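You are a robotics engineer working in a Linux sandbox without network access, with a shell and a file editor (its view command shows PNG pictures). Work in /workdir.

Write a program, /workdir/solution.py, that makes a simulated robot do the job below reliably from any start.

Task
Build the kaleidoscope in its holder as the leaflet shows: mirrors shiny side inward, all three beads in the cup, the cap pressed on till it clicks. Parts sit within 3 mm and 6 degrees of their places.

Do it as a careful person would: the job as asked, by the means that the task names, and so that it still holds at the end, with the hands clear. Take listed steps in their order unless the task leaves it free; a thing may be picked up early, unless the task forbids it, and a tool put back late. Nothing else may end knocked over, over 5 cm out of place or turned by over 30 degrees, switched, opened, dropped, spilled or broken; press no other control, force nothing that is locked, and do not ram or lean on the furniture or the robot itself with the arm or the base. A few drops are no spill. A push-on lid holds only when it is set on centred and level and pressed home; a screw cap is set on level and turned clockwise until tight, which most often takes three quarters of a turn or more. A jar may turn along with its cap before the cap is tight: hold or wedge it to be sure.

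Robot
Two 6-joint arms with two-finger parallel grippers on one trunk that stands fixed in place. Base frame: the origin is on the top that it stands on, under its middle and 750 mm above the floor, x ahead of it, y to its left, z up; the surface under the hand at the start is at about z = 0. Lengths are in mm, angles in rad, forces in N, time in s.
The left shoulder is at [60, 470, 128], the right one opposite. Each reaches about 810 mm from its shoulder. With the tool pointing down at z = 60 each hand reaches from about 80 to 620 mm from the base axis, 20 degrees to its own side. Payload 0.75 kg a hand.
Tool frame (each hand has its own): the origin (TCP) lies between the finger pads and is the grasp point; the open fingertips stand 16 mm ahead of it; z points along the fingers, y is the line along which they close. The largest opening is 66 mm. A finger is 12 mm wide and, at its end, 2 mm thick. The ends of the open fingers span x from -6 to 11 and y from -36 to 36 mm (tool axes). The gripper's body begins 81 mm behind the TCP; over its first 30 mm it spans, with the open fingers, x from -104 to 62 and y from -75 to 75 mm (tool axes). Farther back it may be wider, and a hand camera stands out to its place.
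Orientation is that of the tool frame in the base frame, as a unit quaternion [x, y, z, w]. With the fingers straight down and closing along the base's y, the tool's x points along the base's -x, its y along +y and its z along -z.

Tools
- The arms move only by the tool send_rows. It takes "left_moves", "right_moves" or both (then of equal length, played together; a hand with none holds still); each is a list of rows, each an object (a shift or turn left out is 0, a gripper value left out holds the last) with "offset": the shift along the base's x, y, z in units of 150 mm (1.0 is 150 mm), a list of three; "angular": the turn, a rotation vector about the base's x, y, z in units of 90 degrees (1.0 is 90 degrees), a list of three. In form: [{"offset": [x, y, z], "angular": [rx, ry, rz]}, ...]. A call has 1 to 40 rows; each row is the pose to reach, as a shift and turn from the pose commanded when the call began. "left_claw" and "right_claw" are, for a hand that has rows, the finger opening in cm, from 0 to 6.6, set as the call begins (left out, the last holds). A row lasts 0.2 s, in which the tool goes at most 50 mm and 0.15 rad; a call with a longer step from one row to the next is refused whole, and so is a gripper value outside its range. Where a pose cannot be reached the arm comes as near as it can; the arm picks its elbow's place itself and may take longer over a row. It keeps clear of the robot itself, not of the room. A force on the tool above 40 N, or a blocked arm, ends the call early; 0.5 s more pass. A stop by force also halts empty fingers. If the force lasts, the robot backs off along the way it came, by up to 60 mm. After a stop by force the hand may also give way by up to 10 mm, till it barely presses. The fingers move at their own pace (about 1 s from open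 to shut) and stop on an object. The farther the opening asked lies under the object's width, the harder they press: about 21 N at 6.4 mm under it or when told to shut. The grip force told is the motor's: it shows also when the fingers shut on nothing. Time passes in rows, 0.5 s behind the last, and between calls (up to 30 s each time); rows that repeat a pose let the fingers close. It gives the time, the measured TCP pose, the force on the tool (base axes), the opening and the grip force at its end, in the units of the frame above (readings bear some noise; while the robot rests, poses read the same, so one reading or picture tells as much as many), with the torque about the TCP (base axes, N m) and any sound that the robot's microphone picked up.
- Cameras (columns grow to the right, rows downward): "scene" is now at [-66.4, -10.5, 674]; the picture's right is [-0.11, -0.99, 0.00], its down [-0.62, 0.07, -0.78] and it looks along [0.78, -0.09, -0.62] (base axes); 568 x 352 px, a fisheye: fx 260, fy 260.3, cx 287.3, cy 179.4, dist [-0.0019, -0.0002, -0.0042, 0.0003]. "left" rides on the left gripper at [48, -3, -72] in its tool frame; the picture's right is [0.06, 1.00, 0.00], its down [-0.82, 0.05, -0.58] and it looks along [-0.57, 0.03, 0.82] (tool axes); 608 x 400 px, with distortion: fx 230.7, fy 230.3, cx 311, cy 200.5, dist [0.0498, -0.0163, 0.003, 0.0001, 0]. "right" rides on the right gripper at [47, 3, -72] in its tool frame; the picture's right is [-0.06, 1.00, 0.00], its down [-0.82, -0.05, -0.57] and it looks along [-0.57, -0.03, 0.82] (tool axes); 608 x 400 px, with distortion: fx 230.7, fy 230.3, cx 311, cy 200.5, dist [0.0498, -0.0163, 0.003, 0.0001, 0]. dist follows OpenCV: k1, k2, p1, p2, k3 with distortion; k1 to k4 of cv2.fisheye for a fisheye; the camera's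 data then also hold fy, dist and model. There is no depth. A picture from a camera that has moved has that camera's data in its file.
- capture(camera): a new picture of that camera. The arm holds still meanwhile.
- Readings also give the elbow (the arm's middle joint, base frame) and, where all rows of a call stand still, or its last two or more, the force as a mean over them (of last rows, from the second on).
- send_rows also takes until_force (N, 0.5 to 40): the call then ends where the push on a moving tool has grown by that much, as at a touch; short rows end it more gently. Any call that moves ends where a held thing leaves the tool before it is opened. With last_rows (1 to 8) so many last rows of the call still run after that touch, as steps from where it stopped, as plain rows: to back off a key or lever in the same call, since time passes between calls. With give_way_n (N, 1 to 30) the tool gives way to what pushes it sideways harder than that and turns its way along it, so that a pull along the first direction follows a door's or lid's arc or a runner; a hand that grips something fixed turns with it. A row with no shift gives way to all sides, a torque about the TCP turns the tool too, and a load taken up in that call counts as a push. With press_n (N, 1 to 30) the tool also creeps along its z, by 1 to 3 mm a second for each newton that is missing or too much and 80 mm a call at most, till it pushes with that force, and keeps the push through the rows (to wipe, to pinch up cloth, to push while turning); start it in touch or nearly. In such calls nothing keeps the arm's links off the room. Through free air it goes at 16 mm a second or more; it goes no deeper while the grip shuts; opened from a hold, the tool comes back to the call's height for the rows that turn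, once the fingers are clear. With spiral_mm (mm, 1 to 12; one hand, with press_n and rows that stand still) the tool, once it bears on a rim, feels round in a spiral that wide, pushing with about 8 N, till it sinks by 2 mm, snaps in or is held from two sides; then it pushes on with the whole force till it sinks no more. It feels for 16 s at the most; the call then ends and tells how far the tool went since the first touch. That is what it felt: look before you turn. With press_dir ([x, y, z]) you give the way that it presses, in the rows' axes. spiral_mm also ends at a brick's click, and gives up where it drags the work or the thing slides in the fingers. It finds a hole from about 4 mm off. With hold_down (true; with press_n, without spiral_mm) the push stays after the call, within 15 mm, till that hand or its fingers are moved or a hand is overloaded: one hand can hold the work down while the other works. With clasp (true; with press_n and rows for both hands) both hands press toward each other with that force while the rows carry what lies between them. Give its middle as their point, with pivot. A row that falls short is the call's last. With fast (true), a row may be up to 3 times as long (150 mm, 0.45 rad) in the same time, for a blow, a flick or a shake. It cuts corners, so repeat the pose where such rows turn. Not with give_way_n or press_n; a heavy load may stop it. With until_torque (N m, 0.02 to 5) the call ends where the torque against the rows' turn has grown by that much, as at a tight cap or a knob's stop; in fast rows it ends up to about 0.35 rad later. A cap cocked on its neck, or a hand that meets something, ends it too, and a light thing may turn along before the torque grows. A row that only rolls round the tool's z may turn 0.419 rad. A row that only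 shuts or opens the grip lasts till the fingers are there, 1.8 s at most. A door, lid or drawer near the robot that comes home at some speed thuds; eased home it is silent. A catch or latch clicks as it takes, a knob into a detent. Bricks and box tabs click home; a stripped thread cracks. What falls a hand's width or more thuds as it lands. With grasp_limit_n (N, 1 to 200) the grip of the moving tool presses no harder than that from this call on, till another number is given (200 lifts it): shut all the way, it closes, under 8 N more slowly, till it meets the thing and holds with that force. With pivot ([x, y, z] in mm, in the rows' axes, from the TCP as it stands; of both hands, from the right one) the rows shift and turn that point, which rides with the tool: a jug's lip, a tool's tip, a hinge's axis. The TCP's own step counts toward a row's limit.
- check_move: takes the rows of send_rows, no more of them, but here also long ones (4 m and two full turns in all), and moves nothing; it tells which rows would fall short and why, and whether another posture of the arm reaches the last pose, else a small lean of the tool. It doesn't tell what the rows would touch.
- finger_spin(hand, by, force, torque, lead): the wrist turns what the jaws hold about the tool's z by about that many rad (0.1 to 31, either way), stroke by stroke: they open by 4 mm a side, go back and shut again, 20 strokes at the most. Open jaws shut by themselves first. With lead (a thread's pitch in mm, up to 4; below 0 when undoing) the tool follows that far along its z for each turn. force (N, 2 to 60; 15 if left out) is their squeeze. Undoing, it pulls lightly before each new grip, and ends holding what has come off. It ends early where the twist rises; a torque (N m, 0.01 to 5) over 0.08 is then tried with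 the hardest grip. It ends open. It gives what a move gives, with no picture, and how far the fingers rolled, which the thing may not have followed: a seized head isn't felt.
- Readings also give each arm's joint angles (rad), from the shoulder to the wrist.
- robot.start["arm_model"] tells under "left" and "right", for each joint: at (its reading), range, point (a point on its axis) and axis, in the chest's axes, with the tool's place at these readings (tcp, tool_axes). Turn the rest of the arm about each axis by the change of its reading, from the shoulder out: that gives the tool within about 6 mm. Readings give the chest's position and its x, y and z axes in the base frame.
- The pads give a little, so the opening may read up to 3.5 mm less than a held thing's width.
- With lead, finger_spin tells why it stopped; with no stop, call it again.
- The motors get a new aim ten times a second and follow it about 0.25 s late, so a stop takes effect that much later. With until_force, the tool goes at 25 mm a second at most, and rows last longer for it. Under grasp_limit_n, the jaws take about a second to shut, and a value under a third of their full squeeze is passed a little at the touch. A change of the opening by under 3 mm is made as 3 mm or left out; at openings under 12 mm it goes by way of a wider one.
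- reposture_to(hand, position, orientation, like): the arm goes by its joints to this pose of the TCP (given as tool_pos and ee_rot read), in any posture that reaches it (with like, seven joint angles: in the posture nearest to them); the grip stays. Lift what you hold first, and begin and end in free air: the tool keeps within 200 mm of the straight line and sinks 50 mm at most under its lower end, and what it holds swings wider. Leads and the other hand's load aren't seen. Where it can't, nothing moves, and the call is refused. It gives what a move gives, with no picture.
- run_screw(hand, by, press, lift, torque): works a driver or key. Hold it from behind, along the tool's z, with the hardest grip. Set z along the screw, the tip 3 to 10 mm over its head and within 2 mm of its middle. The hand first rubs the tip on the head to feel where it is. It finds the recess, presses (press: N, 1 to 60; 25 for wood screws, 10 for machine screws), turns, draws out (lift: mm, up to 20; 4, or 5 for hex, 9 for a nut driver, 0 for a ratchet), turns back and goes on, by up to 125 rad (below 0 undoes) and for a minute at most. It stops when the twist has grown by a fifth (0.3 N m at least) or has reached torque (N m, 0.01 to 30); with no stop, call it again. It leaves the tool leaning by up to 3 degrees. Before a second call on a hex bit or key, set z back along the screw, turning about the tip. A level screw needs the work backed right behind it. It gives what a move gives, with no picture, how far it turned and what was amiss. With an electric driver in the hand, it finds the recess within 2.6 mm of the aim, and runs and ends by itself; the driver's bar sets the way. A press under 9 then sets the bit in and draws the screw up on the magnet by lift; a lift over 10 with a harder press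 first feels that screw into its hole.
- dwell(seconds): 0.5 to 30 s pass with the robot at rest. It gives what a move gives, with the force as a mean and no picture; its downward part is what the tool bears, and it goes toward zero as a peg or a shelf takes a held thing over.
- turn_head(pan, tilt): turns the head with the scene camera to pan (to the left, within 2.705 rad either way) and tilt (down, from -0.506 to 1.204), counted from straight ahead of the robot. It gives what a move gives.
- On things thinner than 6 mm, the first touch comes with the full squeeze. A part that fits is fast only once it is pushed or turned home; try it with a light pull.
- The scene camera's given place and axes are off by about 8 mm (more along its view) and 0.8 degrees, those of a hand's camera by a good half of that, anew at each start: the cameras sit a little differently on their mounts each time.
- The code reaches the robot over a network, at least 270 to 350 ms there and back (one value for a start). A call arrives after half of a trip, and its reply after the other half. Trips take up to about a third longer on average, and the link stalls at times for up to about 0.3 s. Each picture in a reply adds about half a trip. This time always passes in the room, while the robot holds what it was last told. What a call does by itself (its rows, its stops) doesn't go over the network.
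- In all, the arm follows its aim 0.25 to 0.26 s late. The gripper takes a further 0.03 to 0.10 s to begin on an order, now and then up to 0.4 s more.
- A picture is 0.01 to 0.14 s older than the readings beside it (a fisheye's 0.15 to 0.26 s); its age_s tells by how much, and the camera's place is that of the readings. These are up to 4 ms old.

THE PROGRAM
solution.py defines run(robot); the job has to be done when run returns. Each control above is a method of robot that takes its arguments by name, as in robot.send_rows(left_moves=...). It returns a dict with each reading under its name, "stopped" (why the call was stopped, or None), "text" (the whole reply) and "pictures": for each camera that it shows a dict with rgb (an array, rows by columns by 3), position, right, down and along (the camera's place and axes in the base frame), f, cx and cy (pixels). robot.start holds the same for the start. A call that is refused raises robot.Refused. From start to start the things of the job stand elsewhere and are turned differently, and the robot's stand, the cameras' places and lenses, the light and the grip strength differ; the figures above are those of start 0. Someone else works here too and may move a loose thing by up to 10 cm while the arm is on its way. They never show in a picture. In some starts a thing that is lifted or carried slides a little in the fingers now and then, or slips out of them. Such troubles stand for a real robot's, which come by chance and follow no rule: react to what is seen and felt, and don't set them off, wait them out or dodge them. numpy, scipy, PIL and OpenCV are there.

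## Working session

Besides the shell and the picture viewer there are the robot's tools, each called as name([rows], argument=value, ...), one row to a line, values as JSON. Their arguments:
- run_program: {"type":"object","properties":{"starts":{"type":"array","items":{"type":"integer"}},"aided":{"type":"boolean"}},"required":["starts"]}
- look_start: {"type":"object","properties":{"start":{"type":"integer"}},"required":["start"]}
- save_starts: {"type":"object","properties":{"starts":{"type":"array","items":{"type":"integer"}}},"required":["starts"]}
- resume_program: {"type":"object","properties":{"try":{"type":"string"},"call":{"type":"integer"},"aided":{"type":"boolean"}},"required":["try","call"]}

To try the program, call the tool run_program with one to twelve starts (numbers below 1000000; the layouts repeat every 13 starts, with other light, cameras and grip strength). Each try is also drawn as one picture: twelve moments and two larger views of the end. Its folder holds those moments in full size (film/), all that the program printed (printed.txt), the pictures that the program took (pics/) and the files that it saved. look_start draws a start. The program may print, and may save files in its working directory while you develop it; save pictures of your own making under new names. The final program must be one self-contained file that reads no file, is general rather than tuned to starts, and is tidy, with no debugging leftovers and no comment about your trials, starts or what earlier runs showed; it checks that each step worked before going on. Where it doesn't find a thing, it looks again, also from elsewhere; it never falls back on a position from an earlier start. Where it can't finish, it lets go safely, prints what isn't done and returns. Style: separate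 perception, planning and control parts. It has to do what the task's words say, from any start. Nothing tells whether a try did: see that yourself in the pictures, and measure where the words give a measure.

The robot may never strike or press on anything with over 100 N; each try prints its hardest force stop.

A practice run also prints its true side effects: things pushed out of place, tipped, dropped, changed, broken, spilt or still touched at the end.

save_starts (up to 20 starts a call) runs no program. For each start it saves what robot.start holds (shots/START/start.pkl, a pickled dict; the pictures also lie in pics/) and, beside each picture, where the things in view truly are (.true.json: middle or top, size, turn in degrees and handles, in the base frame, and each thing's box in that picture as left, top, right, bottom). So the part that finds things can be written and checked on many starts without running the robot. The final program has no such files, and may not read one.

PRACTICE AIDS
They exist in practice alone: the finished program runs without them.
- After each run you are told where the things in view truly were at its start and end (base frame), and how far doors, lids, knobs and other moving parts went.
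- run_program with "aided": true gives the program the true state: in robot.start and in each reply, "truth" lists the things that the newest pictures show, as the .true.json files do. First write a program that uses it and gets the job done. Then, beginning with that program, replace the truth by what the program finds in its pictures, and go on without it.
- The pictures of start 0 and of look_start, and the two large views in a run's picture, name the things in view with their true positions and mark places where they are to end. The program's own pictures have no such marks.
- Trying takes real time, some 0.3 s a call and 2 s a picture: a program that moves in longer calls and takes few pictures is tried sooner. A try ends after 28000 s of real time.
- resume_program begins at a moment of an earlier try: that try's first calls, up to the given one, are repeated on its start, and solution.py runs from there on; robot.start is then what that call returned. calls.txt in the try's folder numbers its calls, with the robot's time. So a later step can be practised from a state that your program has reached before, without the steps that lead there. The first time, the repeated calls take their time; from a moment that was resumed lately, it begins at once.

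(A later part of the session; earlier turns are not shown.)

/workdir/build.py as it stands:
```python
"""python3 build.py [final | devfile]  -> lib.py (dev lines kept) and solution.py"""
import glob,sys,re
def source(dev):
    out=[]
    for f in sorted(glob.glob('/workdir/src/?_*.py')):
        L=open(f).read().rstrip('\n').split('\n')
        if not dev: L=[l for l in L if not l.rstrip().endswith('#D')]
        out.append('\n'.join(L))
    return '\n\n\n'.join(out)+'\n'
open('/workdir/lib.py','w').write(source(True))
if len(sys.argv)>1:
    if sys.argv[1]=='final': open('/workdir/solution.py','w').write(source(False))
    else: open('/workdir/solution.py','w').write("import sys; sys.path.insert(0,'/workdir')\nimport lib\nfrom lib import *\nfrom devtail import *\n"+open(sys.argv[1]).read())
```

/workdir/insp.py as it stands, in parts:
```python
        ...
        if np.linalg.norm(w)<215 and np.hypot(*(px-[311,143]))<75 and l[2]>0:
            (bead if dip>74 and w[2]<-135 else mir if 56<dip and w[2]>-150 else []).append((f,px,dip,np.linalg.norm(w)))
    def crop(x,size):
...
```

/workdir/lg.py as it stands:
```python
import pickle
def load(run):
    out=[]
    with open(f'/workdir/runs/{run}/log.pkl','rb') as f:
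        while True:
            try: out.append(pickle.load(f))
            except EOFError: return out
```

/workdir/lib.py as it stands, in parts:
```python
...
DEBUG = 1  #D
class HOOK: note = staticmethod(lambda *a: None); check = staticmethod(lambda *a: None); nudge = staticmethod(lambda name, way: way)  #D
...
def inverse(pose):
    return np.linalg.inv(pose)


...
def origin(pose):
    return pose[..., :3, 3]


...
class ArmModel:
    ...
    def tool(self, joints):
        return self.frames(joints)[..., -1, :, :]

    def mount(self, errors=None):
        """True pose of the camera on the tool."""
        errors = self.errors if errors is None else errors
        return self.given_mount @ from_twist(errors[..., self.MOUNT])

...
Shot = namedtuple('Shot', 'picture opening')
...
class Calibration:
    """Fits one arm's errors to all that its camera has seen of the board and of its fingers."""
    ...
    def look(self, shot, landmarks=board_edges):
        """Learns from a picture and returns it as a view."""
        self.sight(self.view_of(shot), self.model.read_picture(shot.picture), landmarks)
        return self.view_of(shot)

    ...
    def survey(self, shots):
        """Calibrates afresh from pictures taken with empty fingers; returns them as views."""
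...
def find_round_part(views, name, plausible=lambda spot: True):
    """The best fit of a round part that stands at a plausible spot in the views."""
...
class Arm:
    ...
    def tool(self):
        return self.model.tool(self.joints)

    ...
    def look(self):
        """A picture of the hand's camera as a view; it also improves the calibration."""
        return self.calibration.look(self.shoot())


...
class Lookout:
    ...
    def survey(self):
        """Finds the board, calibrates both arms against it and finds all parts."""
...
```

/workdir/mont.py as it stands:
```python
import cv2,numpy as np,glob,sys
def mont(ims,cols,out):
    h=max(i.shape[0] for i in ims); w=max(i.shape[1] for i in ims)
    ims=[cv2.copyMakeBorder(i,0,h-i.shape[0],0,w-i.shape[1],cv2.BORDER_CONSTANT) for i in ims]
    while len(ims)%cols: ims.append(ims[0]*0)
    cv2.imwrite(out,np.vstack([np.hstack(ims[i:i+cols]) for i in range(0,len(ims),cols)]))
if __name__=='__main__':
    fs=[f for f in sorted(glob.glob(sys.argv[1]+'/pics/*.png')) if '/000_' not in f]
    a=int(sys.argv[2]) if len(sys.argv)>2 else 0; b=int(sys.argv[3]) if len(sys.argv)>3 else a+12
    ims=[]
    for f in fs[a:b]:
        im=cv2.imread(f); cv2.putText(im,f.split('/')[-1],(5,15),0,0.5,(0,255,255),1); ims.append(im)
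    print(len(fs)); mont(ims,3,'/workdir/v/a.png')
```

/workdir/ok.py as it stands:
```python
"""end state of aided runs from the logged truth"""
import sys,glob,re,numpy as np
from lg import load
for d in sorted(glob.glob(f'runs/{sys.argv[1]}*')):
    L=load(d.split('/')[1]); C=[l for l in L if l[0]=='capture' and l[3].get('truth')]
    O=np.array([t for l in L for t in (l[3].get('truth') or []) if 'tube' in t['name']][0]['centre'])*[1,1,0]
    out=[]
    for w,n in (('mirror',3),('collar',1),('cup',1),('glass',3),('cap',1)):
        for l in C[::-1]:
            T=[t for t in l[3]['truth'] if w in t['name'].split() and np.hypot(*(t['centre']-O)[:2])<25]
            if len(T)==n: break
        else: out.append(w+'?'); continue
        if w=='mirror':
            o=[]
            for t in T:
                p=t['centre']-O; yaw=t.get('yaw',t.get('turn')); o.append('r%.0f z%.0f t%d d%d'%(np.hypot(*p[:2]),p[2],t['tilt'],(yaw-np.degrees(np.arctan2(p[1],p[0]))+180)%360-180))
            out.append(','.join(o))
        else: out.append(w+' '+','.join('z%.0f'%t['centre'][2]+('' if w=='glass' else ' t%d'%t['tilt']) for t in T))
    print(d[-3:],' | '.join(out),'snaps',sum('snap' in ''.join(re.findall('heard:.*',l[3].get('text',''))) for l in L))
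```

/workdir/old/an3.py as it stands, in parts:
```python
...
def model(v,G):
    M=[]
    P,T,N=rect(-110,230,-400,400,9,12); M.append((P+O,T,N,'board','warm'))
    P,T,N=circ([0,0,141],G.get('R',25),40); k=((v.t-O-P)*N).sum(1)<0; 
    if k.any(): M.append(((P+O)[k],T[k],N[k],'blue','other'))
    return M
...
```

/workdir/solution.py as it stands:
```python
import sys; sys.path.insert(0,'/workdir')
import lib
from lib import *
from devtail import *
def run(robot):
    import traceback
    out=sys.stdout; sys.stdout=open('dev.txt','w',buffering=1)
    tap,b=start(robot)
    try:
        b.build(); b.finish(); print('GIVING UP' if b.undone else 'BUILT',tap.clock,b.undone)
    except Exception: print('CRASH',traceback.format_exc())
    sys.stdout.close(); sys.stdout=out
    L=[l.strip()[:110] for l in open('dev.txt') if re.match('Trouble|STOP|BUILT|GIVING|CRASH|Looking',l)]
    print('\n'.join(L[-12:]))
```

```bash
cd /workdir && python3 ok.py 037; grep survey runs/037_start112385/dev.txt; grep -n "take cup" -A8 runs/037_start269345/dev.txt | cut -c1-200; sed -n 245,275p runs/036_start269345/calls.txt | tr '\n' ';'
cat > t24.py <<'E'
from vw import *
import glob,json
lib.DEBUG=0
A=load('037_start269345'); st=A[0][3]
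first=[l for l in A if l[0]=='capture' and l[4]][0]
M={m.side:m for m in pickle.loads(first[5]['models'])}
def pic(f):
    j=json.load(open(f.replace('.png','.json'))); j['rgb']=cv2.imread(f)[...,::-1].copy(); return j
F=sorted(glob.glob('runs/036_start269345/pics/*.png'))
for side in ('right','left'):
    c=Calibration(M[side]); fs=[f for f in F if side in f and '/000' not in f]
    c.survey([Shot(pic(f),66.) for f in fs[:7]])
    for f in fs[7:]:
        n=int(f.split('/')[-1][:3])
        if not 260<n<300: continue
        v=c.look(Shot(pic(f),66.)); fit=find_round_part([v],'cup'); tool=v.pose@inverse(c.model.mount())
        print(n,side,'cup',origin(fit.pose),'%.2f'%fit.share,'tool',origin(tool),'z',np.round(tool[:3,2],2).tolist())
E
python3 t24.py
```

```text
385 r12 z73 t0 d-85,r12 z73 t0 d-86,r12 z73 t0 d-90 | collar z86 t0 | cup z152 t0 | glass z151,z151,z151 | cap z152 t0 snaps 1
345 r13 z73 t0 d-88,r12 z73 t0 d-89,r12 z73 t0 d-95 | collar z86 t1 | cup z152 t0 | glass z151,z151,z151 | cap z152 t0 snaps 1
937 r13 z73 t0 d-92,r12 z73 t0 d-91,r11 z73 t0 d-87 | collar z86 t0 | cup z152 t0 | glass z151,z151,z151 | cap z152 t0 snaps 1
029 r13 z73 t0 d-89,r12 z73 t0 d-90,r12 z73 t0 d-91 | collar z86 t0 | cup z152 t0 | glass z151,z151,z151 | cap z152 t0 snaps 1
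  survey left 0 share 0.67 errors 2.7
  survey left 1 share 0.32 errors 1.6
  survey left 2 share 0.41 errors 4.3
  survey left 3 share 0.31 errors 3.0
  survey left 0 share 0.59 errors 2.8
  survey left 1 share 0.33 errors 1.7
  survey left 2 share 0.37 errors 3.8
  survey left 3 share 0.27 errors 3.1
  survey left 4 share 0.50 errors 3.9
  survey left 5 share 0.40 errors 3.4
  survey left 6 share 0.40 errors 3.7
  survey right 0 share 0.76 errors 3.8
  survey right 0 share 0.73 errors 3.7
94:[232 423s] take cup right score 6.4 az 56 lean 28
95-   confirm cup #236 share 0.94 at [-78.2 -13.2  26.7] tilt 0.1 ERR [-0.2 -0.2 -0.3] t0
96-    settle 0 [-0.4  0.5  0.6  0.2  0.1  0. ]
97-   confirm cup #240 share 0.91 at [-78.2 -13.   26.9] tilt 0.2 ERR [-0.2 -0.  -0.1] t0
98-    settle 0 [ 0.2 -0.2  0.   0.2 -0.1 -0.1]
99-    width 47.2
100-   held cup #250 share 0.83 at [-76.5 -11.4  67.3] tilt 0.9 moved [ 1.3  1.7  1.3  0.7 -0.6  0. ] ERR [-0.5  0.6  0.3] t1
101-[250 448s] hover cup score 3.4
102-    settle 0 [-0.7 -0.2 -1.6  0.3  0.1 -0.2]
245 456.3 s send_rows;246 457.6 s send_rows;247 458.9 s send_rows;248 462.1 s send_rows;249 462.4 s capture;250 464.0 s send_rows;251 465.2 s send_rows;252 469.3 s send_rows;253 473.4 s send_rows;254 473.7 s capture;255 475.7 s send_rows;256 477.3 s send_rows;257 478.7 s send_rows;258 479.0 s capture;259 480.7 s send_rows;260 482.1 s send_rows;261 483.5 s send_rows;262 484.9 s send_rows;263 486.1 s send_rows;264 487.4 s send_rows;265 488.6 s send_rows;266 490.7 s send_rows;267 491.9 s send_rows;268 493.5 s send_rows;269 495.1 s send_rows;270 496.8 s send_rows;271 497.1 s capture;272 500.4 s send_rows;273 500.8 s capture;274 502.0 s send_rows;275 503.2 s send_rows;263 right cup [177.2  11.6  26.6] 0.28 tool [-18.5  -8.9 181.8] z [0.43, 0.25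, -0.87]
267 right cup [-78.1 -12.9  27.1] 0.93 tool [-96.2 -41.2 110.2] z [0.26, 0.39, -0.88]
271 right cup [-78.4 -12.9  27. ] 0.90 tool [-85.2 -23.9  72.3] z [0.26, 0.39, -0.88]
289 right cup [-70.6  43.5  26.8] 0.87 tool [-119.3  -30.2  106.6] z [0.54, 0.24, -0.81]
295 left cup [-70.1  41.9  26.5] 0.90 tool [-76.6  79.6 104.8] z [0.09, -0.52, -0.85]
299 left cup [-70.4  42.2  26.6] 0.79 tool [-72.2  57.6  69.9] z [0.09, -0.52, -0.85]
```

```bash
cd /workdir && grep "note\|confirm\|held" runs/037_start112385/dev.txt | cut -c1-170 | head -50; grep -h "seat .* bead" runs/037_*/dev.txt | cut -c1-120 | head -30
```

```text
   note first mirror #34 share 0.62 at [ -10.1 -170.5   67. ] tilt 0.9 ERR [ 0.9 -0.5 -0. ] t1
   note second mirror #34 share 0.66 at [ -10.5 -230.6   67.4] tilt 0.3 ERR [ 0.5 -0.6  0.4] t1
   note third mirror #34 share 0.61 at [ -10.  -290.2   67.2] tilt 0.9 ERR [ 1.  -0.2  0.2] t1
   note collar #34 share 0.71 at [  50.6 -121.5   20.6] tilt 0.3 ERR [ 0.6 -0.5  0.6] t0
   note cup #34 share 0.61 at [-89.9  93.3  27.5] tilt 0.1 ERR [0.1 0.3 0.5] t0
   note cap #34 share 0.55 at [ 17.4 304.4  30.6] tilt 0.9 ERR [0.4 1.4 0.6] t0
   note red bead #34 share 0.99 at [140.1   6.5  18.6] tilt 0.0 ERR [ 10.1 -39.5   1.6] t0
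   note yellow bead #34 share 0.97 at [ 36.9 153.1  17.1] tilt 0.0 ERR [0.9 0.1 0.1] t0
   note green bead #34 share 0.97 at [130.   45.7  18.6] tilt 0.0 ERR [-0.  -0.3  1.6] t0
   confirm second mirror #38 share 1.00 at [ -10.2 -230.5   67.1] tilt 0.3 ERR [ 0.8 -0.5  0.1] t1
   confirm second mirror #42 share 0.95 at [  -9.5 -230.4   67.2] tilt 0.4 ERR [ 1.5 -0.4  0.2] t1
   held second mirror #52 share 0.98 at [  -8.9 -230.8  107.8] tilt 0.9 moved [ 0.7  0.5  0.2  0.1 -0.3 -0. ] ERR [ 2.1  0.2 -0.2] t2
   held second mirror #54 share 0.97 at [ -6.   -9.4 213.8] tilt 0.5 moved [ 0.5 -0.3  0.4  0.1 -0.2 -0. ] ERR [ 1.  -0.4  1.8] t1
   held second mirror #58 share 0.71 at [ -7.8  -8.4 214.2] tilt 0.4 moved [-0.   2.1  0.4 -0.2  0.1 -0. ] ERR [-0.8 -0.4  1.2] t1
   confirm first mirror #89 share 0.95 at [  -9.9 -169.9   67.1] tilt 1.0 ERR [1.1 0.1 0.1] t1
   confirm first mirror #92 share 1.00 at [ -10.4 -169.7   67.2] tilt 1.0 ERR [0.6 0.3 0.2] t1
   held first mirror #100 share 0.94 at [ -10.1 -170.4  108.1] tilt 1.0 moved [ 0.3 -0.   0.5  0.   0.2  0. ] ERR [ 0.9 -0.4  1.1] t1
   held first mirror #102 share 0.98 at [ -6.6  10.  213.9] tilt 1.9 moved [ 0.  -0.3 -0.6  0.  -0.1  0. ] ERR [ 0.4 -1.   0.9] t2
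   held first mirror #106 share 0.80 at [ -7.5  10.5 212.1] tilt 2.5 moved [-0.8 -0.6 -1.8  0.6  0.2  0. ] ERR [-0.5 -1.5  0.1] t2
   confirm third mirror #136 share 0.72 at [ -10.8 -290.3   67.2] tilt 1.2 ERR [ 0.2 -0.3  0.2] t1
   confirm third mirror #138 share 0.78 at [ -11.2 -290.6   67.5] tilt 1.2 ERR [-0.2 -0.6  0.5] t1
   held third mirror #146 share 0.71 at [ -10.7 -290.7  108. ] tilt 1.7 moved [-0.3 -0.  -0.1  0.1 -0.1 -0. ] ERR [ 0.3 -0.7  1. ] t2
   held third mirror #151 share 0.68 at [ 11.6  -5.7 219.9] tilt 6.4 moved [ 0.2 -0.2 -0.  -0.  -0.1 -0. ] ERR [-0.4 -1.7  2.9] t6
   held third mirror #155 share 0.83 at [ 12.2  -2.4 219.8] tilt 5.7 moved [-0.6 -3.2 -0.4  0.7 -0.1  0. ] ERR [0.2 1.6 1.8] t6
   confirm collar #182 share 0.83 at [  50.7 -121.3   19.9] tilt 0.3 ERR [ 0.7 -0.3 -0.1] t0
   confirm collar #186 share 0.71 at [  50.8 -121.4   19.9] tilt 0.3 ERR [ 0.8 -0.4 -0.1] t0
   held collar #198 share 0.93 at [  50.9 -122.    61.5] tilt 2.0 moved [-0.2 -0.3  0.2  0.9  1.7 -0. ] ERR [0.9 0.  0.5] t0
   held collar #200 share 0.93 at [  0.7   0.8 167.9] tilt 2.0 moved [-0.   0.3  0.3 -0.3 -1.8 -0. ] ERR [-0.3 -0.2  0.9] t2
   confirm cup #226 share 0.77 at [-90.3  94.1  27.1] tilt 0.1 ERR [-0.3  1.1  0.1] t0
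   confirm cup #230 share 0.74 at [-90.7  94.2  26.9] tilt 0.3 ERR [-0.7  1.2 -0.1] t0
   held cup #240 share 0.50 at [-89.1  94.2  67.8] tilt 0.6 moved [ 1.  -0.6  0.5 -0.4 -0.   0. ] ERR [-0.1  1.2 -0.2] t0
   held cup #242 share 0.54 at [  0.9  -1.1 173.7] tilt 0.2 moved [-0.  -0.7  0.  -0.2  0.2  0. ] ERR [-0.1 -0.1  0.7] t1
   held cup #246 share 0.50 at [  2.1  -1.  173. ] tilt 0.6 moved [ 1.2 -0.1 -0.7  0.4 -0.2  0. ] ERR [1.1 1.  0. ] t1
   confirm red bead #267 share 0.96 at [139.4   7.   18.5] tilt 0.0 ERR [-0.6  0.   1.5] t0
   confirm red bead #272 share 1.00 at [139.6   6.9  18.2] tilt 0.0 ERR [-0.4 -0.1  1.2] t0
   held red bead #283 share 0.70 at [142.2   6.3  59.6] tilt 0.5 moved [ 1.  -0.5  0.4  0.  -0.  -0. ] ERR [ 0.2 -0.7  1.6] t1
   held red bead #285 share 0.80 at [  9.5  -1.2 191.3] tilt 0.2 moved [ 0.6 -0.1 -1.5 -0.  -0.  -0. ] ERR [-0.5 -0.2  0.3] t1
   confirm yellow bead #301 share 1.00 at [ 37.  154.1  17.1] tilt 0.0 ERR [1.  1.1 0.1] t0
   confirm yellow bead #306 share 1.00 at [ 36.6 154.1  16.9] tilt 0.0 ERR [ 0.6  1.1 -0.1] t0
   held yellow bead #316 share 0.90 at [ 38.5 155.3  55.2] tilt 0.2 moved [ 1.2  0.1 -1.  -0.   0.   0. ] ERR [ 1.5  1.3 -0.8] t1
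   held yellow bead #318 share 0.95 at [ -8.   -0.1 191. ] tilt 0.4 moved [-0.2  0.7 -1.2 -0.  -0.   0. ] ERR [ 0.  -0.1 -1. ] t9
   confirm green bead #332 share 1.00 at [129.2  46.1  18.5] tilt 0.0 ERR [-0.8  0.1  1.5] t0
   confirm green bead #336 share 1.00 at [129.4  46.1  18.2] tilt 0.0 ERR [-0.6  0.1  1.2] t0
   held green bead #348 share 0.70 at [132.1  44.8  59.2] tilt 0.1 moved [ 2.1 -1.5 -0.3 -0.   0.  -0. ] ERR [ 0.1 -0.2  0.2] t3
   held green bead #350 share 0.80 at [  1.5  -7.9 188.8] tilt 0.3 moved [ 0.2  0.2 -3.4  0.   0.  -0. ] ERR [-0.5  0.1 -0.2] t13
   confirm cap #365 share 0.70 at [ 17.2 304.2  30. ] tilt 1.0 ERR [0.2 1.2 0. ] t0
   confirm cap #369 share 0.66 at [ 17.3 304.1  29.4] tilt 0.9 ERR [ 0.3  1.1 -0.6] t0
   held cap #379 share 0.70 at [ 18.2 303.5  68.8] tilt 0.9 moved [ 1.  -0.  -0.1 -0.2 -0.1 -0. ] ERR [ 0.2  1.5 -0.2] t0
   held cap #381 share 0.88 at [ -2.8   3.6 203.3] tilt 2.0 moved [-3.5  0.1 -0.5  0.3 -1.6 -0. ] ERR [-0.8  0.6  0.3] t1
   held cap #385 share 0.52 at [ -1.1   2.8 203.5] tilt 1.1 moved [ 1.4  1.4  0.2  0.1  1.1 -0. ] ERR [-0.1  2.8  0.5] t1
   seat red bead #296 share 1.00 at [  7.4   1.2 149.8] tilt 0.7 ERR [-0.6  0.2 -1.2] t0
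   seat red bead #328 share 1.00 at [  9.8   1.6 149.8] tilt 0.5 ERR [-0.2  0.6 -1.2] t0
   seat yellow bead #328 share 0.95 at [ -6.3   2.7 149.8] tilt 0.5 ERR [-0.3  0.7 -1.2] t45
   seat red bead #360 share 0.92 at [  9.7   1.3 149.9] tilt 0.9 ERR [-0.3  0.3 -1.1] t0
   seat yellow bead #360 share 0.95 at [ -6.9   3.4 149.9] tilt 0.9 ERR [ 0.1  0.4 -1.1] t45
   seat green bead #360 share 0.88 at [  2.8 -13.1 149.8] tilt 0.9 ERR [-0.2 -0.1 -1.2] t45
   seat red bead #299 share 1.00 at [ 13.7   2.1 150.3] tilt 0.1 ERR [-0.3  0.1 -0.7] t35
   seat red bead #330 share 1.00 at [ 12.9   1.9 150.4] tilt 0.2 ERR [-1.1 -0.1 -0.6] t35
   seat yellow bead #330 share 1.00 at [-14.4   0.1 150.1] tilt 0.2 ERR [-1.4 -0.9 -0.9] t45
   seat red bead #367 share 1.00 at [ 13.4   1.6 150.1] tilt 0.4 ERR [ 0.4 -0.4 -0.9] t45
   seat yellow bead #367 share 1.00 at [-13.8  -1.  150.5] tilt 0.4 ERR [ 0.2  0.  -0.5] t45
   seat green bead #367 share 1.00 at [  1.   -8.1 150. ] tilt 0.4 ERR [ 0.  -0.1 -1. ] t0
   seat red bead #304 share 1.00 at [  5.3   1.  150.3] tilt 0.5 ERR [ 0.3 -0.  -0.7] t0
   seat red bead #341 share 0.96 at [  8.    0.2 151.2] tilt 0.5 ERR [ 0.  -0.8  0.2] t0
   seat yellow bead #341 share 1.00 at [-12.5   0.  150.8] tilt 0.5 ERR [ 0.5 -1.  -0.2] t0
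   seat red bead #374 share 0.91 at [  8.3  -0.4 150.7] tilt 0.5 ERR [ 0.3 -1.4 -0.3] t0
   seat yellow bead #374 share 1.00 at [-13.3  -0.7 150.8] tilt 0.5 ERR [-0.3 -0.7 -0.2] t0
   seat green bead #374 share 0.67 at [ -3.8  13.  150.7] tilt 0.5 ERR [ 0.2 -1.  -0.3] t45
   seat red bead #307 share 0.95 at [  7.    2.4 150.1] tilt 0.7 ERR [-0.   0.4 -0.9] t0
   seat red bead #341 share 1.00 at [ 13.    5.  149.8] tilt 0.3 ERR [-0.   1.  -1.2] t45
   seat yellow bead #341 share 1.00 at [-12.4  -2.4 150.5] tilt 0.3 ERR [ 0.6  0.6 -0.5] t45
   seat red bead #373 share 1.00 at [ 13.1   6.  149.6] tilt 0.4 ERR [ 0.1  1.  -1.4] t45
   seat yellow bead #373 share 0.92 at [-13.2  -2.4 150.1] tilt 0.4 ERR [ 0.8  0.6 -0.9] t45
   seat green bead #373 share 1.00 at [  3.4 -11.9 150. ] tilt 0.4 ERR [ 0.4  1.1 -1. ] t45
```

```bash
cd /workdir && python3 build.py final && python3 -m py_compile solution.py && grep -c "DEBUG\|HOOK\|#D" solution.py; diff solution.py old/solution_036.py; cp solution.py old/solution_038.py; cp -r src old/src_038
```

```text
0
1256,1262d1255
< def free_spot_in_cup(scene):
<     """Where a bead is let go so that it does not come to lie on the others."""
<     spots = BEAD_RADIUS * yawed(np.arange(0, 360, 15))[:, :2, 0]
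<     others = [origin(scene.built[name])[:2] for name in BEADS if name in scene.built]
<     return spots[cdist(spots, others).min(1).argmax() if others else 0]
< 
< 
1271c1264
<         spot = free_spot_in_cup(scene) if name in BEADS else (0.0, 0.0)
---
>         spot = 8 * yawed(120 * BEADS.index(name))[:2, 0] if name in BEADS else (0.0, 0.0)
1854,1861d1846
<     def find_in_cup(self, view, name):
<         """Notes where a bead lies in the cup; says if it was seen there."""
<         scene = self.scene
<         fit = find_bead_in_cup(view, name, scene.tube @ scene.built['cup'])
<         if fit.share >= 0.4:
<             scene.built[name] = inverse(scene.tube) @ fit.pose
<         return fit.share >= 0.4
< 
2073c2058,2059
<             missing = [name for name in missing if not self.lookout.find_in_cup(view, name)]
---
>             missing = [name for name in missing
>                        if find_bead_in_cup(view, name, scene.tube @ scene.built['cup']).share < 0.4]
```

run_program(starts=[215921,699241,14515,286454,849317,793018,79289,767364,769088,413198,335593,892173])

```text
start 215921: the program ran to its end; ended at 800 s after 441 calls; force stops 0; side effects: none; picture: runs/038_start215921/film.png
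truly, at the start (base frame, mm): mirror strip middle [459.0, -145.0, 67.0], turned 90.0 degrees; mirror strip middle [459.0, -205.0, 67.0], turned 90.0 degrees; mirror strip middle [459.0, -265.0, 67.0], turned 90.0 degrees; grip collar middle [634.0, 73.0, 20.0], turned 118.0 degrees; bead cup middle [340.0, 175.0, 22.0], turned 169.0 degrees; glass bead middle [561.0, 52.0, 17.0], turned 66.0 degrees; glass bead middle [601.0, 183.0, 17.0], turned -150.0 degrees; end cap middle [458.0, 257.0, 30.0], turned -133.0 degrees; kaleidoscope leaflet middle [188.0, -27.0, 133.0], turned 88.0 degrees; kaleidoscope tube middle [470.0, 25.0, 75.0], turned 90.0 degrees; kaleidoscope board middle [530.0, 25.0, 22.0], turned 90.0 degrees
truly, at the end (base frame, mm): grip collar middle [470.0, 26.0, 86.0], turned 52.0 degrees; end cap middle [470.0, 25.0, 152.0], turned 152.0 degrees; kaleidoscope tube middle [470.0, 25.0, 75.0], turned 89.0 degrees
The kaleidoscope is built and its cap has clicked.

start 699241: the program ran to its end; ended at 790 s after 433 calls; force stops 0; side effects: none; picture: runs/038_start699241/film.png
truly, at the start (base frame, mm): mirror strip middle [459.0, -145.0, 67.0], turned 90.0 degrees; mirror strip middle [459.0, -205.0, 67.0], turned 90.0 degrees; mirror strip middle [459.0, -265.0, 67.0], turned 90.0 degrees; grip collar middle [610.0, -1.0, 20.0], turned 25.0 degrees; bead cup middle [340.0, 266.0, 22.0], turned 92.0 degrees; glass bead middle [535.0, -72.0, 17.0], turned 16.0 degrees; glass bead middle [615.0, 69.0, 17.0], turned 72.0 degrees; glass bead middle [516.0, 241.0, 17.0], turned 148.0 degrees; end cap middle [392.0, 103.0, 30.0], turned 103.0 degrees; kaleidoscope leaflet middle [184.0, -32.0, 133.0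], turned 91.0 degrees; kaleidoscope tube middle [470.0, 25.0, 75.0], turned 90.0 degrees; kaleidoscope board middle [530.0, 25.0, 22.0], turned 90.0 degrees
truly, at the end (base frame, mm): grip collar middle [470.0, 26.0, 86.0], turned 5.0 degrees; end cap middle [470.0, 25.0, 152.0], turned 108.0 degrees; kaleidoscope tube middle [470.0, 25.0, 75.0], turned 91.0 degrees
Trouble: the yellow bead is no longer where it was.
The kaleidoscope is built and its cap has clicked.

start 14515: the program ran to its end; ended at 780 s after 427 calls; force stops 0; side effects: none; picture: runs/038_start14515/film.png
truly, at the start (base frame, mm): mirror strip middle [459.0, -245.0, 67.0], turned 90.0 degrees; mirror strip middle [459.0, -305.0, 67.0], turned 90.0 degrees; mirror strip middle [459.0, -365.0, 67.0], turned 90.0 degrees; grip collar middle [518.0, -333.0, 20.0], turned 88.0 degrees; bead cup middle [427.0, 54.0, 27.0], turned 21.0 degrees; glass bead middle [648.0, -137.0, 17.0], turned -89.0 degrees; glass bead middle [608.0, 240.0, 17.0], turned -106.0 degrees; glass bead middle [503.0, 109.0, 17.0], turned 48.0 degrees; end cap middle [472.0, 233.0, 30.0], turned 10.0 degrees; kaleidoscope leaflet middle [171.0, -96.0, 133.0], turned 88.0 degrees; kaleidoscope tube middle [470.0, -75.0, 75.0], turned 90.0 degrees; kaleidoscope board middle [530.0, -75.0, 22.0], turned 90.0 degrees
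truly, at the end (base frame, mm): grip collar middle [469.0, -75.0, 86.0], turned 92.0 degrees; end cap middle [469.0, -75.0, 152.0], turned 11.0 degrees; kaleidoscope tube middle [469.0, -75.0, 75.0], turned 89.0 degrees; kaleidoscope leaflet middle [171.0, -96.0, 133.0], turned 88.0 degrees; kaleidoscope board middle [530.0, -75.0, 22.0], turned 90.0 degrees
The kaleidoscope is built and its cap has clicked.

start 286454: the program ran to its end; ended at 805 s after 446 calls; force stops 0; side effects: none; picture: runs/038_start286454/film.png
truly, at the start (base frame, mm): mirror strip middle [459.0, -145.0, 67.0], turned 90.0 degrees; mirror strip middle [459.0, -205.0, 67.0], turned 90.0 degrees; mirror strip middle [459.0, -265.0, 67.0], turned 90.0 degrees; grip collar middle [585.0, 96.0, 20.0], turned -2.0 degrees; bead cup middle [394.0, 80.0, 27.0], turned -144.0 degrees; glass bead middle [641.0, 168.0, 17.0], turned -44.0 degrees; glass bead middle [552.0, 166.0, 17.0], turned -54.0 degrees; glass bead middle [597.0, 368.0, 17.0], turned 27.0 degrees; end cap middle [462.0, 319.0, 30.0], turned 175.0 degrees; kaleidoscope leaflet middle [182.0, 93.0, 133.0], turned 86.0 degrees; kaleidoscope tube middle [470.0, 25.0, 75.0], turned 90.0 degrees; kaleidoscope board middle [530.0, 25.0, 22.0], turned 90.0 degrees
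truly, at the end (base frame, mm): grip collar middle [470.0, 25.0, 86.0], turned -31.0 degrees; end cap middle [470.0, 25.0, 152.0], turned 155.0 degrees; kaleidoscope leaflet middle [182.0, 93.0, 133.0], turned 86.0 degrees; kaleidoscope tube middle [470.0, 25.0, 75.0], turned 89.0 degrees
Trouble: the collar is no longer where it was.
The kaleidoscope is built and its cap has clicked.

start 849317: the program ran to its end; ended at 725 s after 419 calls; force stops 0; side effects: none; picture: runs/038_start849317/film.png
truly, at the start (base frame, mm): mirror strip middle [459.0, -145.0, 67.0], turned 90.0 degrees; mirror strip middle [459.0, -205.0, 67.0], turned 90.0 degrees; mirror strip middle [459.0, -265.0, 67.0], turned 90.0 degrees; grip collar middle [566.0, -37.0, 20.0], turned -175.0 degrees; bead cup middle [389.0, -44.0, 27.0], turned 12.0 degrees; glass bead middle [504.0, 94.0, 17.0], turned -124.0 degrees; glass bead middle [621.0, 53.0, 17.0], turned -167.0 degrees; glass bead middle [617.0, 125.0, 17.0], turned 126.0 degrees; end cap middle [414.0, 299.0, 30.0], turned 10.0 degrees; kaleidoscope leaflet middle [212.0, 70.0, 133.0], turned 87.0 degrees; kaleidoscope tube middle [470.0, 25.0, 75.0], turned 90.0 degrees; kaleidoscope board middle [530.0, 25.0, 22.0], turned 90.0 degrees
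truly, at the end (base frame, mm): grip collar middle [470.0, 24.0, 86.0], turned 147.0 degrees; end cap middle [470.0, 25.0, 152.0], turned 0.0 degrees; kaleidoscope leaflet middle [212.0, 70.0, 133.0], turned 87.0 degrees; kaleidoscope tube middle [470.0, 25.0, 75.0], turned 89.0 degrees
The kaleidoscope is built and its cap has clicked.

start 793018: the program ran to its end; ended at 756 s after 425 calls; force stops 0; side effects: none; picture: runs/038_start793018/film.png
truly, at the start (base frame, mm): mirror strip middle [459.0, -145.0, 67.0], turned 90.0 degrees; mirror strip middle [459.0, -205.0, 67.0], turned 90.0 degrees; mirror strip middle [459.0, -265.0, 67.0], turned 90.0 degrees; grip collar middle [624.0, 32.0, 20.0], turned -22.0 degrees; bead cup middle [448.0, 318.0, 27.0], turned -156.0 degrees; glass bead middle [575.0, -121.0, 17.0], turned -78.0 degrees; glass bead middle [561.0, 329.0, 17.0], turned -90.0 degrees; glass bead middle [568.0, 132.0, 17.0], turned -6.0 degrees; end cap middle [363.0, 61.0, 30.0], turned 172.0 degrees; kaleidoscope leaflet middle [178.0, -29.0, 133.0], turned 84.0 degrees; kaleidoscope tube middle [470.0, 25.0, 75.0], turned 90.0 degrees; kaleidoscope board middle [530.0, 25.0, 22.0], turned 90.0 degrees
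truly, at the end (base frame, mm): grip collar middle [469.0, 25.0, 86.0], turned -82.0 degrees; end cap middle [470.0, 25.0, 152.0], turned -177.0 degrees; kaleidoscope tube middle [470.0, 25.0, 75.0], turned 90.0 degrees
The kaleidoscope is built and its cap has clicked.

start 79289: the program ran to its end; ended at 743 s after 424 calls; force stops 0; side effects: none; picture: runs/038_start79289/film.png
truly, at the start (base frame, mm): mirror strip middle [409.0, -195.0, 67.0], turned 90.0 degrees; mirror strip middle [409.0, -255.0, 67.0], turned 90.0 degrees; mirror strip middle [409.0, -315.0, 67.0], turned 90.0 degrees; grip collar middle [522.0, -276.0, 20.0], turned 9.0 degrees; bead cup middle [329.0, -186.0, 27.0], turned -46.0 degrees; glass bead middle [484.0, 106.0, 17.0], turned -154.0 degrees; glass bead middle [519.0, 105.0, 17.0], turned -75.0 degrees; glass bead middle [525.0, -41.0, 17.0], turned -39.0 degrees; end cap middle [319.0, 311.0, 30.0], turned -131.0 degrees; kaleidoscope tube middle [420.0, -25.0, 75.0], turned 90.0 degrees; kaleidoscope leaflet middle [167.0, -44.0, 133.0], turned 93.0 degrees; kaleidoscope board middle [480.0, -25.0, 22.0], turned 90.0 degrees
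truly, at the end (base frame, mm): grip collar middle [420.0, -26.0, 86.0], turned 14.0 degrees; end cap middle [420.0, -26.0, 153.0], turned -121.0 degrees; kaleidoscope tube middle [420.0, -25.0, 75.0], turned 90.0 degrees
The kaleidoscope is built and its cap has clicked.

start 767364: the program ran to its end; ended at 740 s after 418 calls; force stops 0; side effects: none; picture: runs/038_start767364/film.png
truly, at the start (base frame, mm): mirror strip middle [459.0, -145.0, 67.0], turned 90.0 degrees; mirror strip middle [459.0, -205.0, 67.0], turned 90.0 degrees; mirror strip middle [459.0, -265.0, 67.0], turned 90.0 degrees; grip collar middle [520.0, -96.0, 20.0], turned -171.0 degrees; bead cup middle [380.0, 118.0, 27.0], turned 119.0 degrees; glass bead middle [610.0, 32.0, 17.0], turned 141.0 degrees; glass bead middle [506.0, 178.0, 17.0], turned 41.0 degrees; glass bead middle [600.0, 71.0, 17.0], turned 56.0 degrees; end cap middle [487.0, 328.0, 30.0], turned 35.0 degrees; kaleidoscope leaflet middle [211.0, -96.0, 133.0], turned 84.0 degrees; kaleidoscope tube middle [470.0, 25.0, 75.0], turned 90.0 degrees; kaleidoscope board middle [530.0, 25.0, 22.0], turned 90.0 degrees
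truly, at the end (base frame, mm): grip collar middle [470.0, 25.0, 86.0], turned -165.0 degrees; end cap middle [470.0, 25.0, 152.0], turned -35.0 degrees; kaleidoscope leaflet middle [211.0, -96.0, 133.0], turned 84.0 degrees; kaleidoscope tube middle [470.0, 25.0, 75.0], turned 89.0 degrees
The kaleidoscope is built and its cap has clicked.

start 769088: the program ran to its end; ended at 763 s after 435 calls; force stops 0; side effects: none; picture: runs/038_start769088/film.png
truly, at the start (base frame, mm): mirror strip middle [459.0, -145.0, 67.0], turned 90.0 degrees; mirror strip middle [459.0, -205.0, 67.0], turned 90.0 degrees; mirror strip middle [459.0, -265.0, 67.0], turned 90.0 degrees; grip collar middle [594.0, 19.0, 20.0], turned -130.0 degrees; bead cup middle [399.0, -27.0, 27.0], turned -100.0 degrees; glass bead middle [583.0, 321.0, 17.0], turned 52.0 degrees; end cap middle [465.0, 219.0, 30.0], turned -64.0 degrees; kaleidoscope leaflet middle [213.0, 25.0, 133.0], turned 87.0 degrees; kaleidoscope tube middle [470.0, 25.0, 75.0], turned 90.0 degrees; kaleidoscope board middle [530.0, 25.0, 22.0], turned 90.0 degrees
truly, at the end (base frame, mm): grip collar middle [470.0, 26.0, 86.0], turned -169.0 degrees; end cap middle [470.0, 25.0, 152.0], turned -129.0 degrees; kaleidoscope tube middle [470.0, 25.0, 75.0], turned 89.0 degrees
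The kaleidoscope is built and its cap has clicked.

start 413198: the program ran to its end; ended at 841 s after 442 calls; force stops 0; side effects: none; picture: runs/038_start413198/film.png
truly, at the start (base frame, mm): mirror strip middle [459.0, -145.0, 67.0], turned 90.0 degrees; mirror strip middle [459.0, -205.0, 67.0], turned 90.0 degrees; mirror strip middle [459.0, -265.0, 67.0], turned 90.0 degrees; grip collar middle [506.0, -216.0, 20.0], turned -2.0 degrees; bead cup middle [388.0, 133.0, 27.0], turned -146.0 degrees; glass bead middle [540.0, -12.0, 17.0], turned -177.0 degrees; glass bead middle [544.0, 81.0, 17.0], turned -120.0 degrees; glass bead middle [555.0, -44.0, 17.0], turned -93.0 degrees; end cap middle [363.0, 6.0, 30.0], turned 156.0 degrees; kaleidoscope leaflet middle [170.0, 44.0, 133.0], turned 90.0 degrees; kaleidoscope tube middle [470.0, 25.0, 75.0], turned 90.0 degrees; kaleidoscope board middle [530.0, 25.0, 22.0], turned 90.0 degrees
truly, at the end (base frame, mm): grip collar middle [469.0, 25.0, 86.0], turned 21.0 degrees; end cap middle [470.0, 25.0, 152.0], turned 146.0 degrees; kaleidoscope tube middle [470.0, 25.0, 75.0], turned 89.0 degrees
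Trouble: the third mirror did not go on freely.
The kaleidoscope is built and its cap has clicked.

start 335593: the program ran to its end; ended at 813 s after 443 calls; force stops 0; side effects: none; picture: runs/038_start335593/film.png
truly, at the start (base frame, mm): mirror strip middle [459.0, -195.0, 67.0], turned 90.0 degrees; mirror strip middle [459.0, -255.0, 67.0], turned 90.0 degrees; mirror strip middle [459.0, -315.0, 67.0], turned 90.0 degrees; grip collar middle [529.0, -130.0, 20.0], turned -171.0 degrees; bead cup middle [392.0, -38.0, 27.0], turned -141.0 degrees; glass bead middle [601.0, 297.0, 17.0], turned -39.0 degrees; glass bead middle [501.0, 132.0, 17.0], turned 13.0 degrees; glass bead middle [584.0, -24.0, 17.0], turned 150.0 degrees; end cap middle [343.0, 213.0, 26.0], turned -107.0 degrees; kaleidoscope leaflet middle [175.0, -18.0, 133.0], turned 86.0 degrees; kaleidoscope tube middle [470.0, -25.0, 75.0], turned 90.0 degrees; kaleidoscope board middle [530.0, -25.0, 22.0], turned 90.0 degrees
truly, at the end (base frame, mm): grip collar middle [469.0, -25.0, 86.0], turned 147.0 degrees; end cap middle [470.0, -25.0, 153.0], turned -67.0 degrees; kaleidoscope tube middle [470.0, -25.0, 75.0], turned 90.0 degrees
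The kaleidoscope is built and its cap has clicked.

start 892173: the program ran to its end; ended at 731 s after 428 calls; force stops 0; side effects: none; picture: runs/038_start892173/film.png
truly, at the start (base frame, mm): mirror strip middle [459.0, -145.0, 67.0], turned 90.0 degrees; mirror strip middle [459.0, -205.0, 67.0], turned 90.0 degrees; mirror strip middle [459.0, -265.0, 67.0], turned 90.0 degrees; grip collar middle [638.0, -167.0, 20.0], turned -60.0 degrees; bead cup middle [457.0, 382.0, 27.0], turned 97.0 degrees; glass bead middle [594.0, 75.0, 17.0], turned -153.0 degrees; glass bead middle [518.0, 298.0, 17.0], turned 165.0 degrees; glass bead middle [580.0, 359.0, 17.0], turned 82.0 degrees; end cap middle [361.0, 86.0, 30.0], turned 3.0 degrees; kaleidoscope leaflet middle [182.0, -65.0, 133.0], turned 87.0 degrees; kaleidoscope tube middle [470.0, 25.0, 75.0], turned 90.0 degrees; kaleidoscope board middle [530.0, 25.0, 22.0], turned 90.0 degrees
truly, at the end (base frame, mm): grip collar middle [470.0, 25.0, 86.0], turned -54.0 degrees; end cap middle [470.0, 25.0, 152.0], turned 17.0 degrees; kaleidoscope leaflet middle [182.0, -65.0, 133.0], turned 87.0 degrees; kaleidoscope tube middle [470.0, 25.0, 75.0], turned 90.0 degrees
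The kaleidoscope is built and its cap has clicked.
```

```bash
cd /workdir && sed -i 's/dip>74 and w\[2\]<-135/dip>68 and int(f.split("\/")[-1][:3])>300/' insp.py && python3 insp.py 038 14515:470,-75 79289:420,-25 335593:470,-25
```

```text
14515 [('104_r', 67, 137), ('157_r', 66, 138), ('211_r', 66, 138)] [('342_r', 84, 159), ('378_l', 74, 164), ('412_l', 75, 162)]
215921 [('110_r', 68, 150), ('164_r', 69, 125), ('220_r', 69, 126)] [('356_l', 85, 161), ('391_l', 86, 157), ('429_l', 85, 158)]
286454 [('113_r', 68, 143), ('167_r', 69, 144), ('223_r', 68, 144)] [('367_l', 82, 177), ('403_l', 82, 177), ('436_l', 81, 172)]
335593 [('111_r', 67, 141), ('168_r', 67, 142), ('228_r', 67, 141)] [('353_l', 79, 171), ('385_l', 79, 173), ('428_r', 83, 171)]
413198 [('109_r', 65, 140), ('162_r', 66, 138), ('238_r', 65, 138), ('455_l', 56, 136)] [('362_r', 80, 171), ('397_l', 80, 149), ('432_r', 80, 168)]
699241 [('110_r', 65, 146), ('165_r', 64, 149), ('223_r', 64, 156)] [('348_r', 80, 184), ('392_l', 89, 151), ('426_l', 88, 152)]
767364 [('103_r', 69, 155), ('155_r', 70, 132), ('212_r', 70, 131)] [('336_l', 83, 168), ('370_l', 83, 170), ('404_l', 83, 171)]
769088 [('109_r', 66, 150), ('161_r', 67, 125), ('215_r', 67, 127), ('418_l', 57, 120)] [('352_l', 86, 151), ('387_l', 86, 150), ('427_l', 86, 151)]
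79289 [('108_r', 64, 125), ('162_r', 64, 125), ('220_r', 65, 125)] [('347_l', 84, 161), ('381_l', 83, 161), ('417_r', 83, 150)]
793018 [('108_r', 67, 152), ('160_r', 68, 125), ('219_r', 67, 123)] [('346_r', 82, 148), ('379_l', 82, 156), ('411_l', 82, 154)]
849317 [('107_r', 69, 140), ('160_r', 69, 140), ('213_r', 70, 142)] [('335_l', 80, 174), ('372_l', 80, 179), ('408_l', 80, 172)]
892173 [('102_r', 70, 135), ('155_r', 71, 130), ('210_r', 71, 131)] [('347_l', 85, 155), ('381_l', 85, 155), ('414_l', 85, 155)]
```

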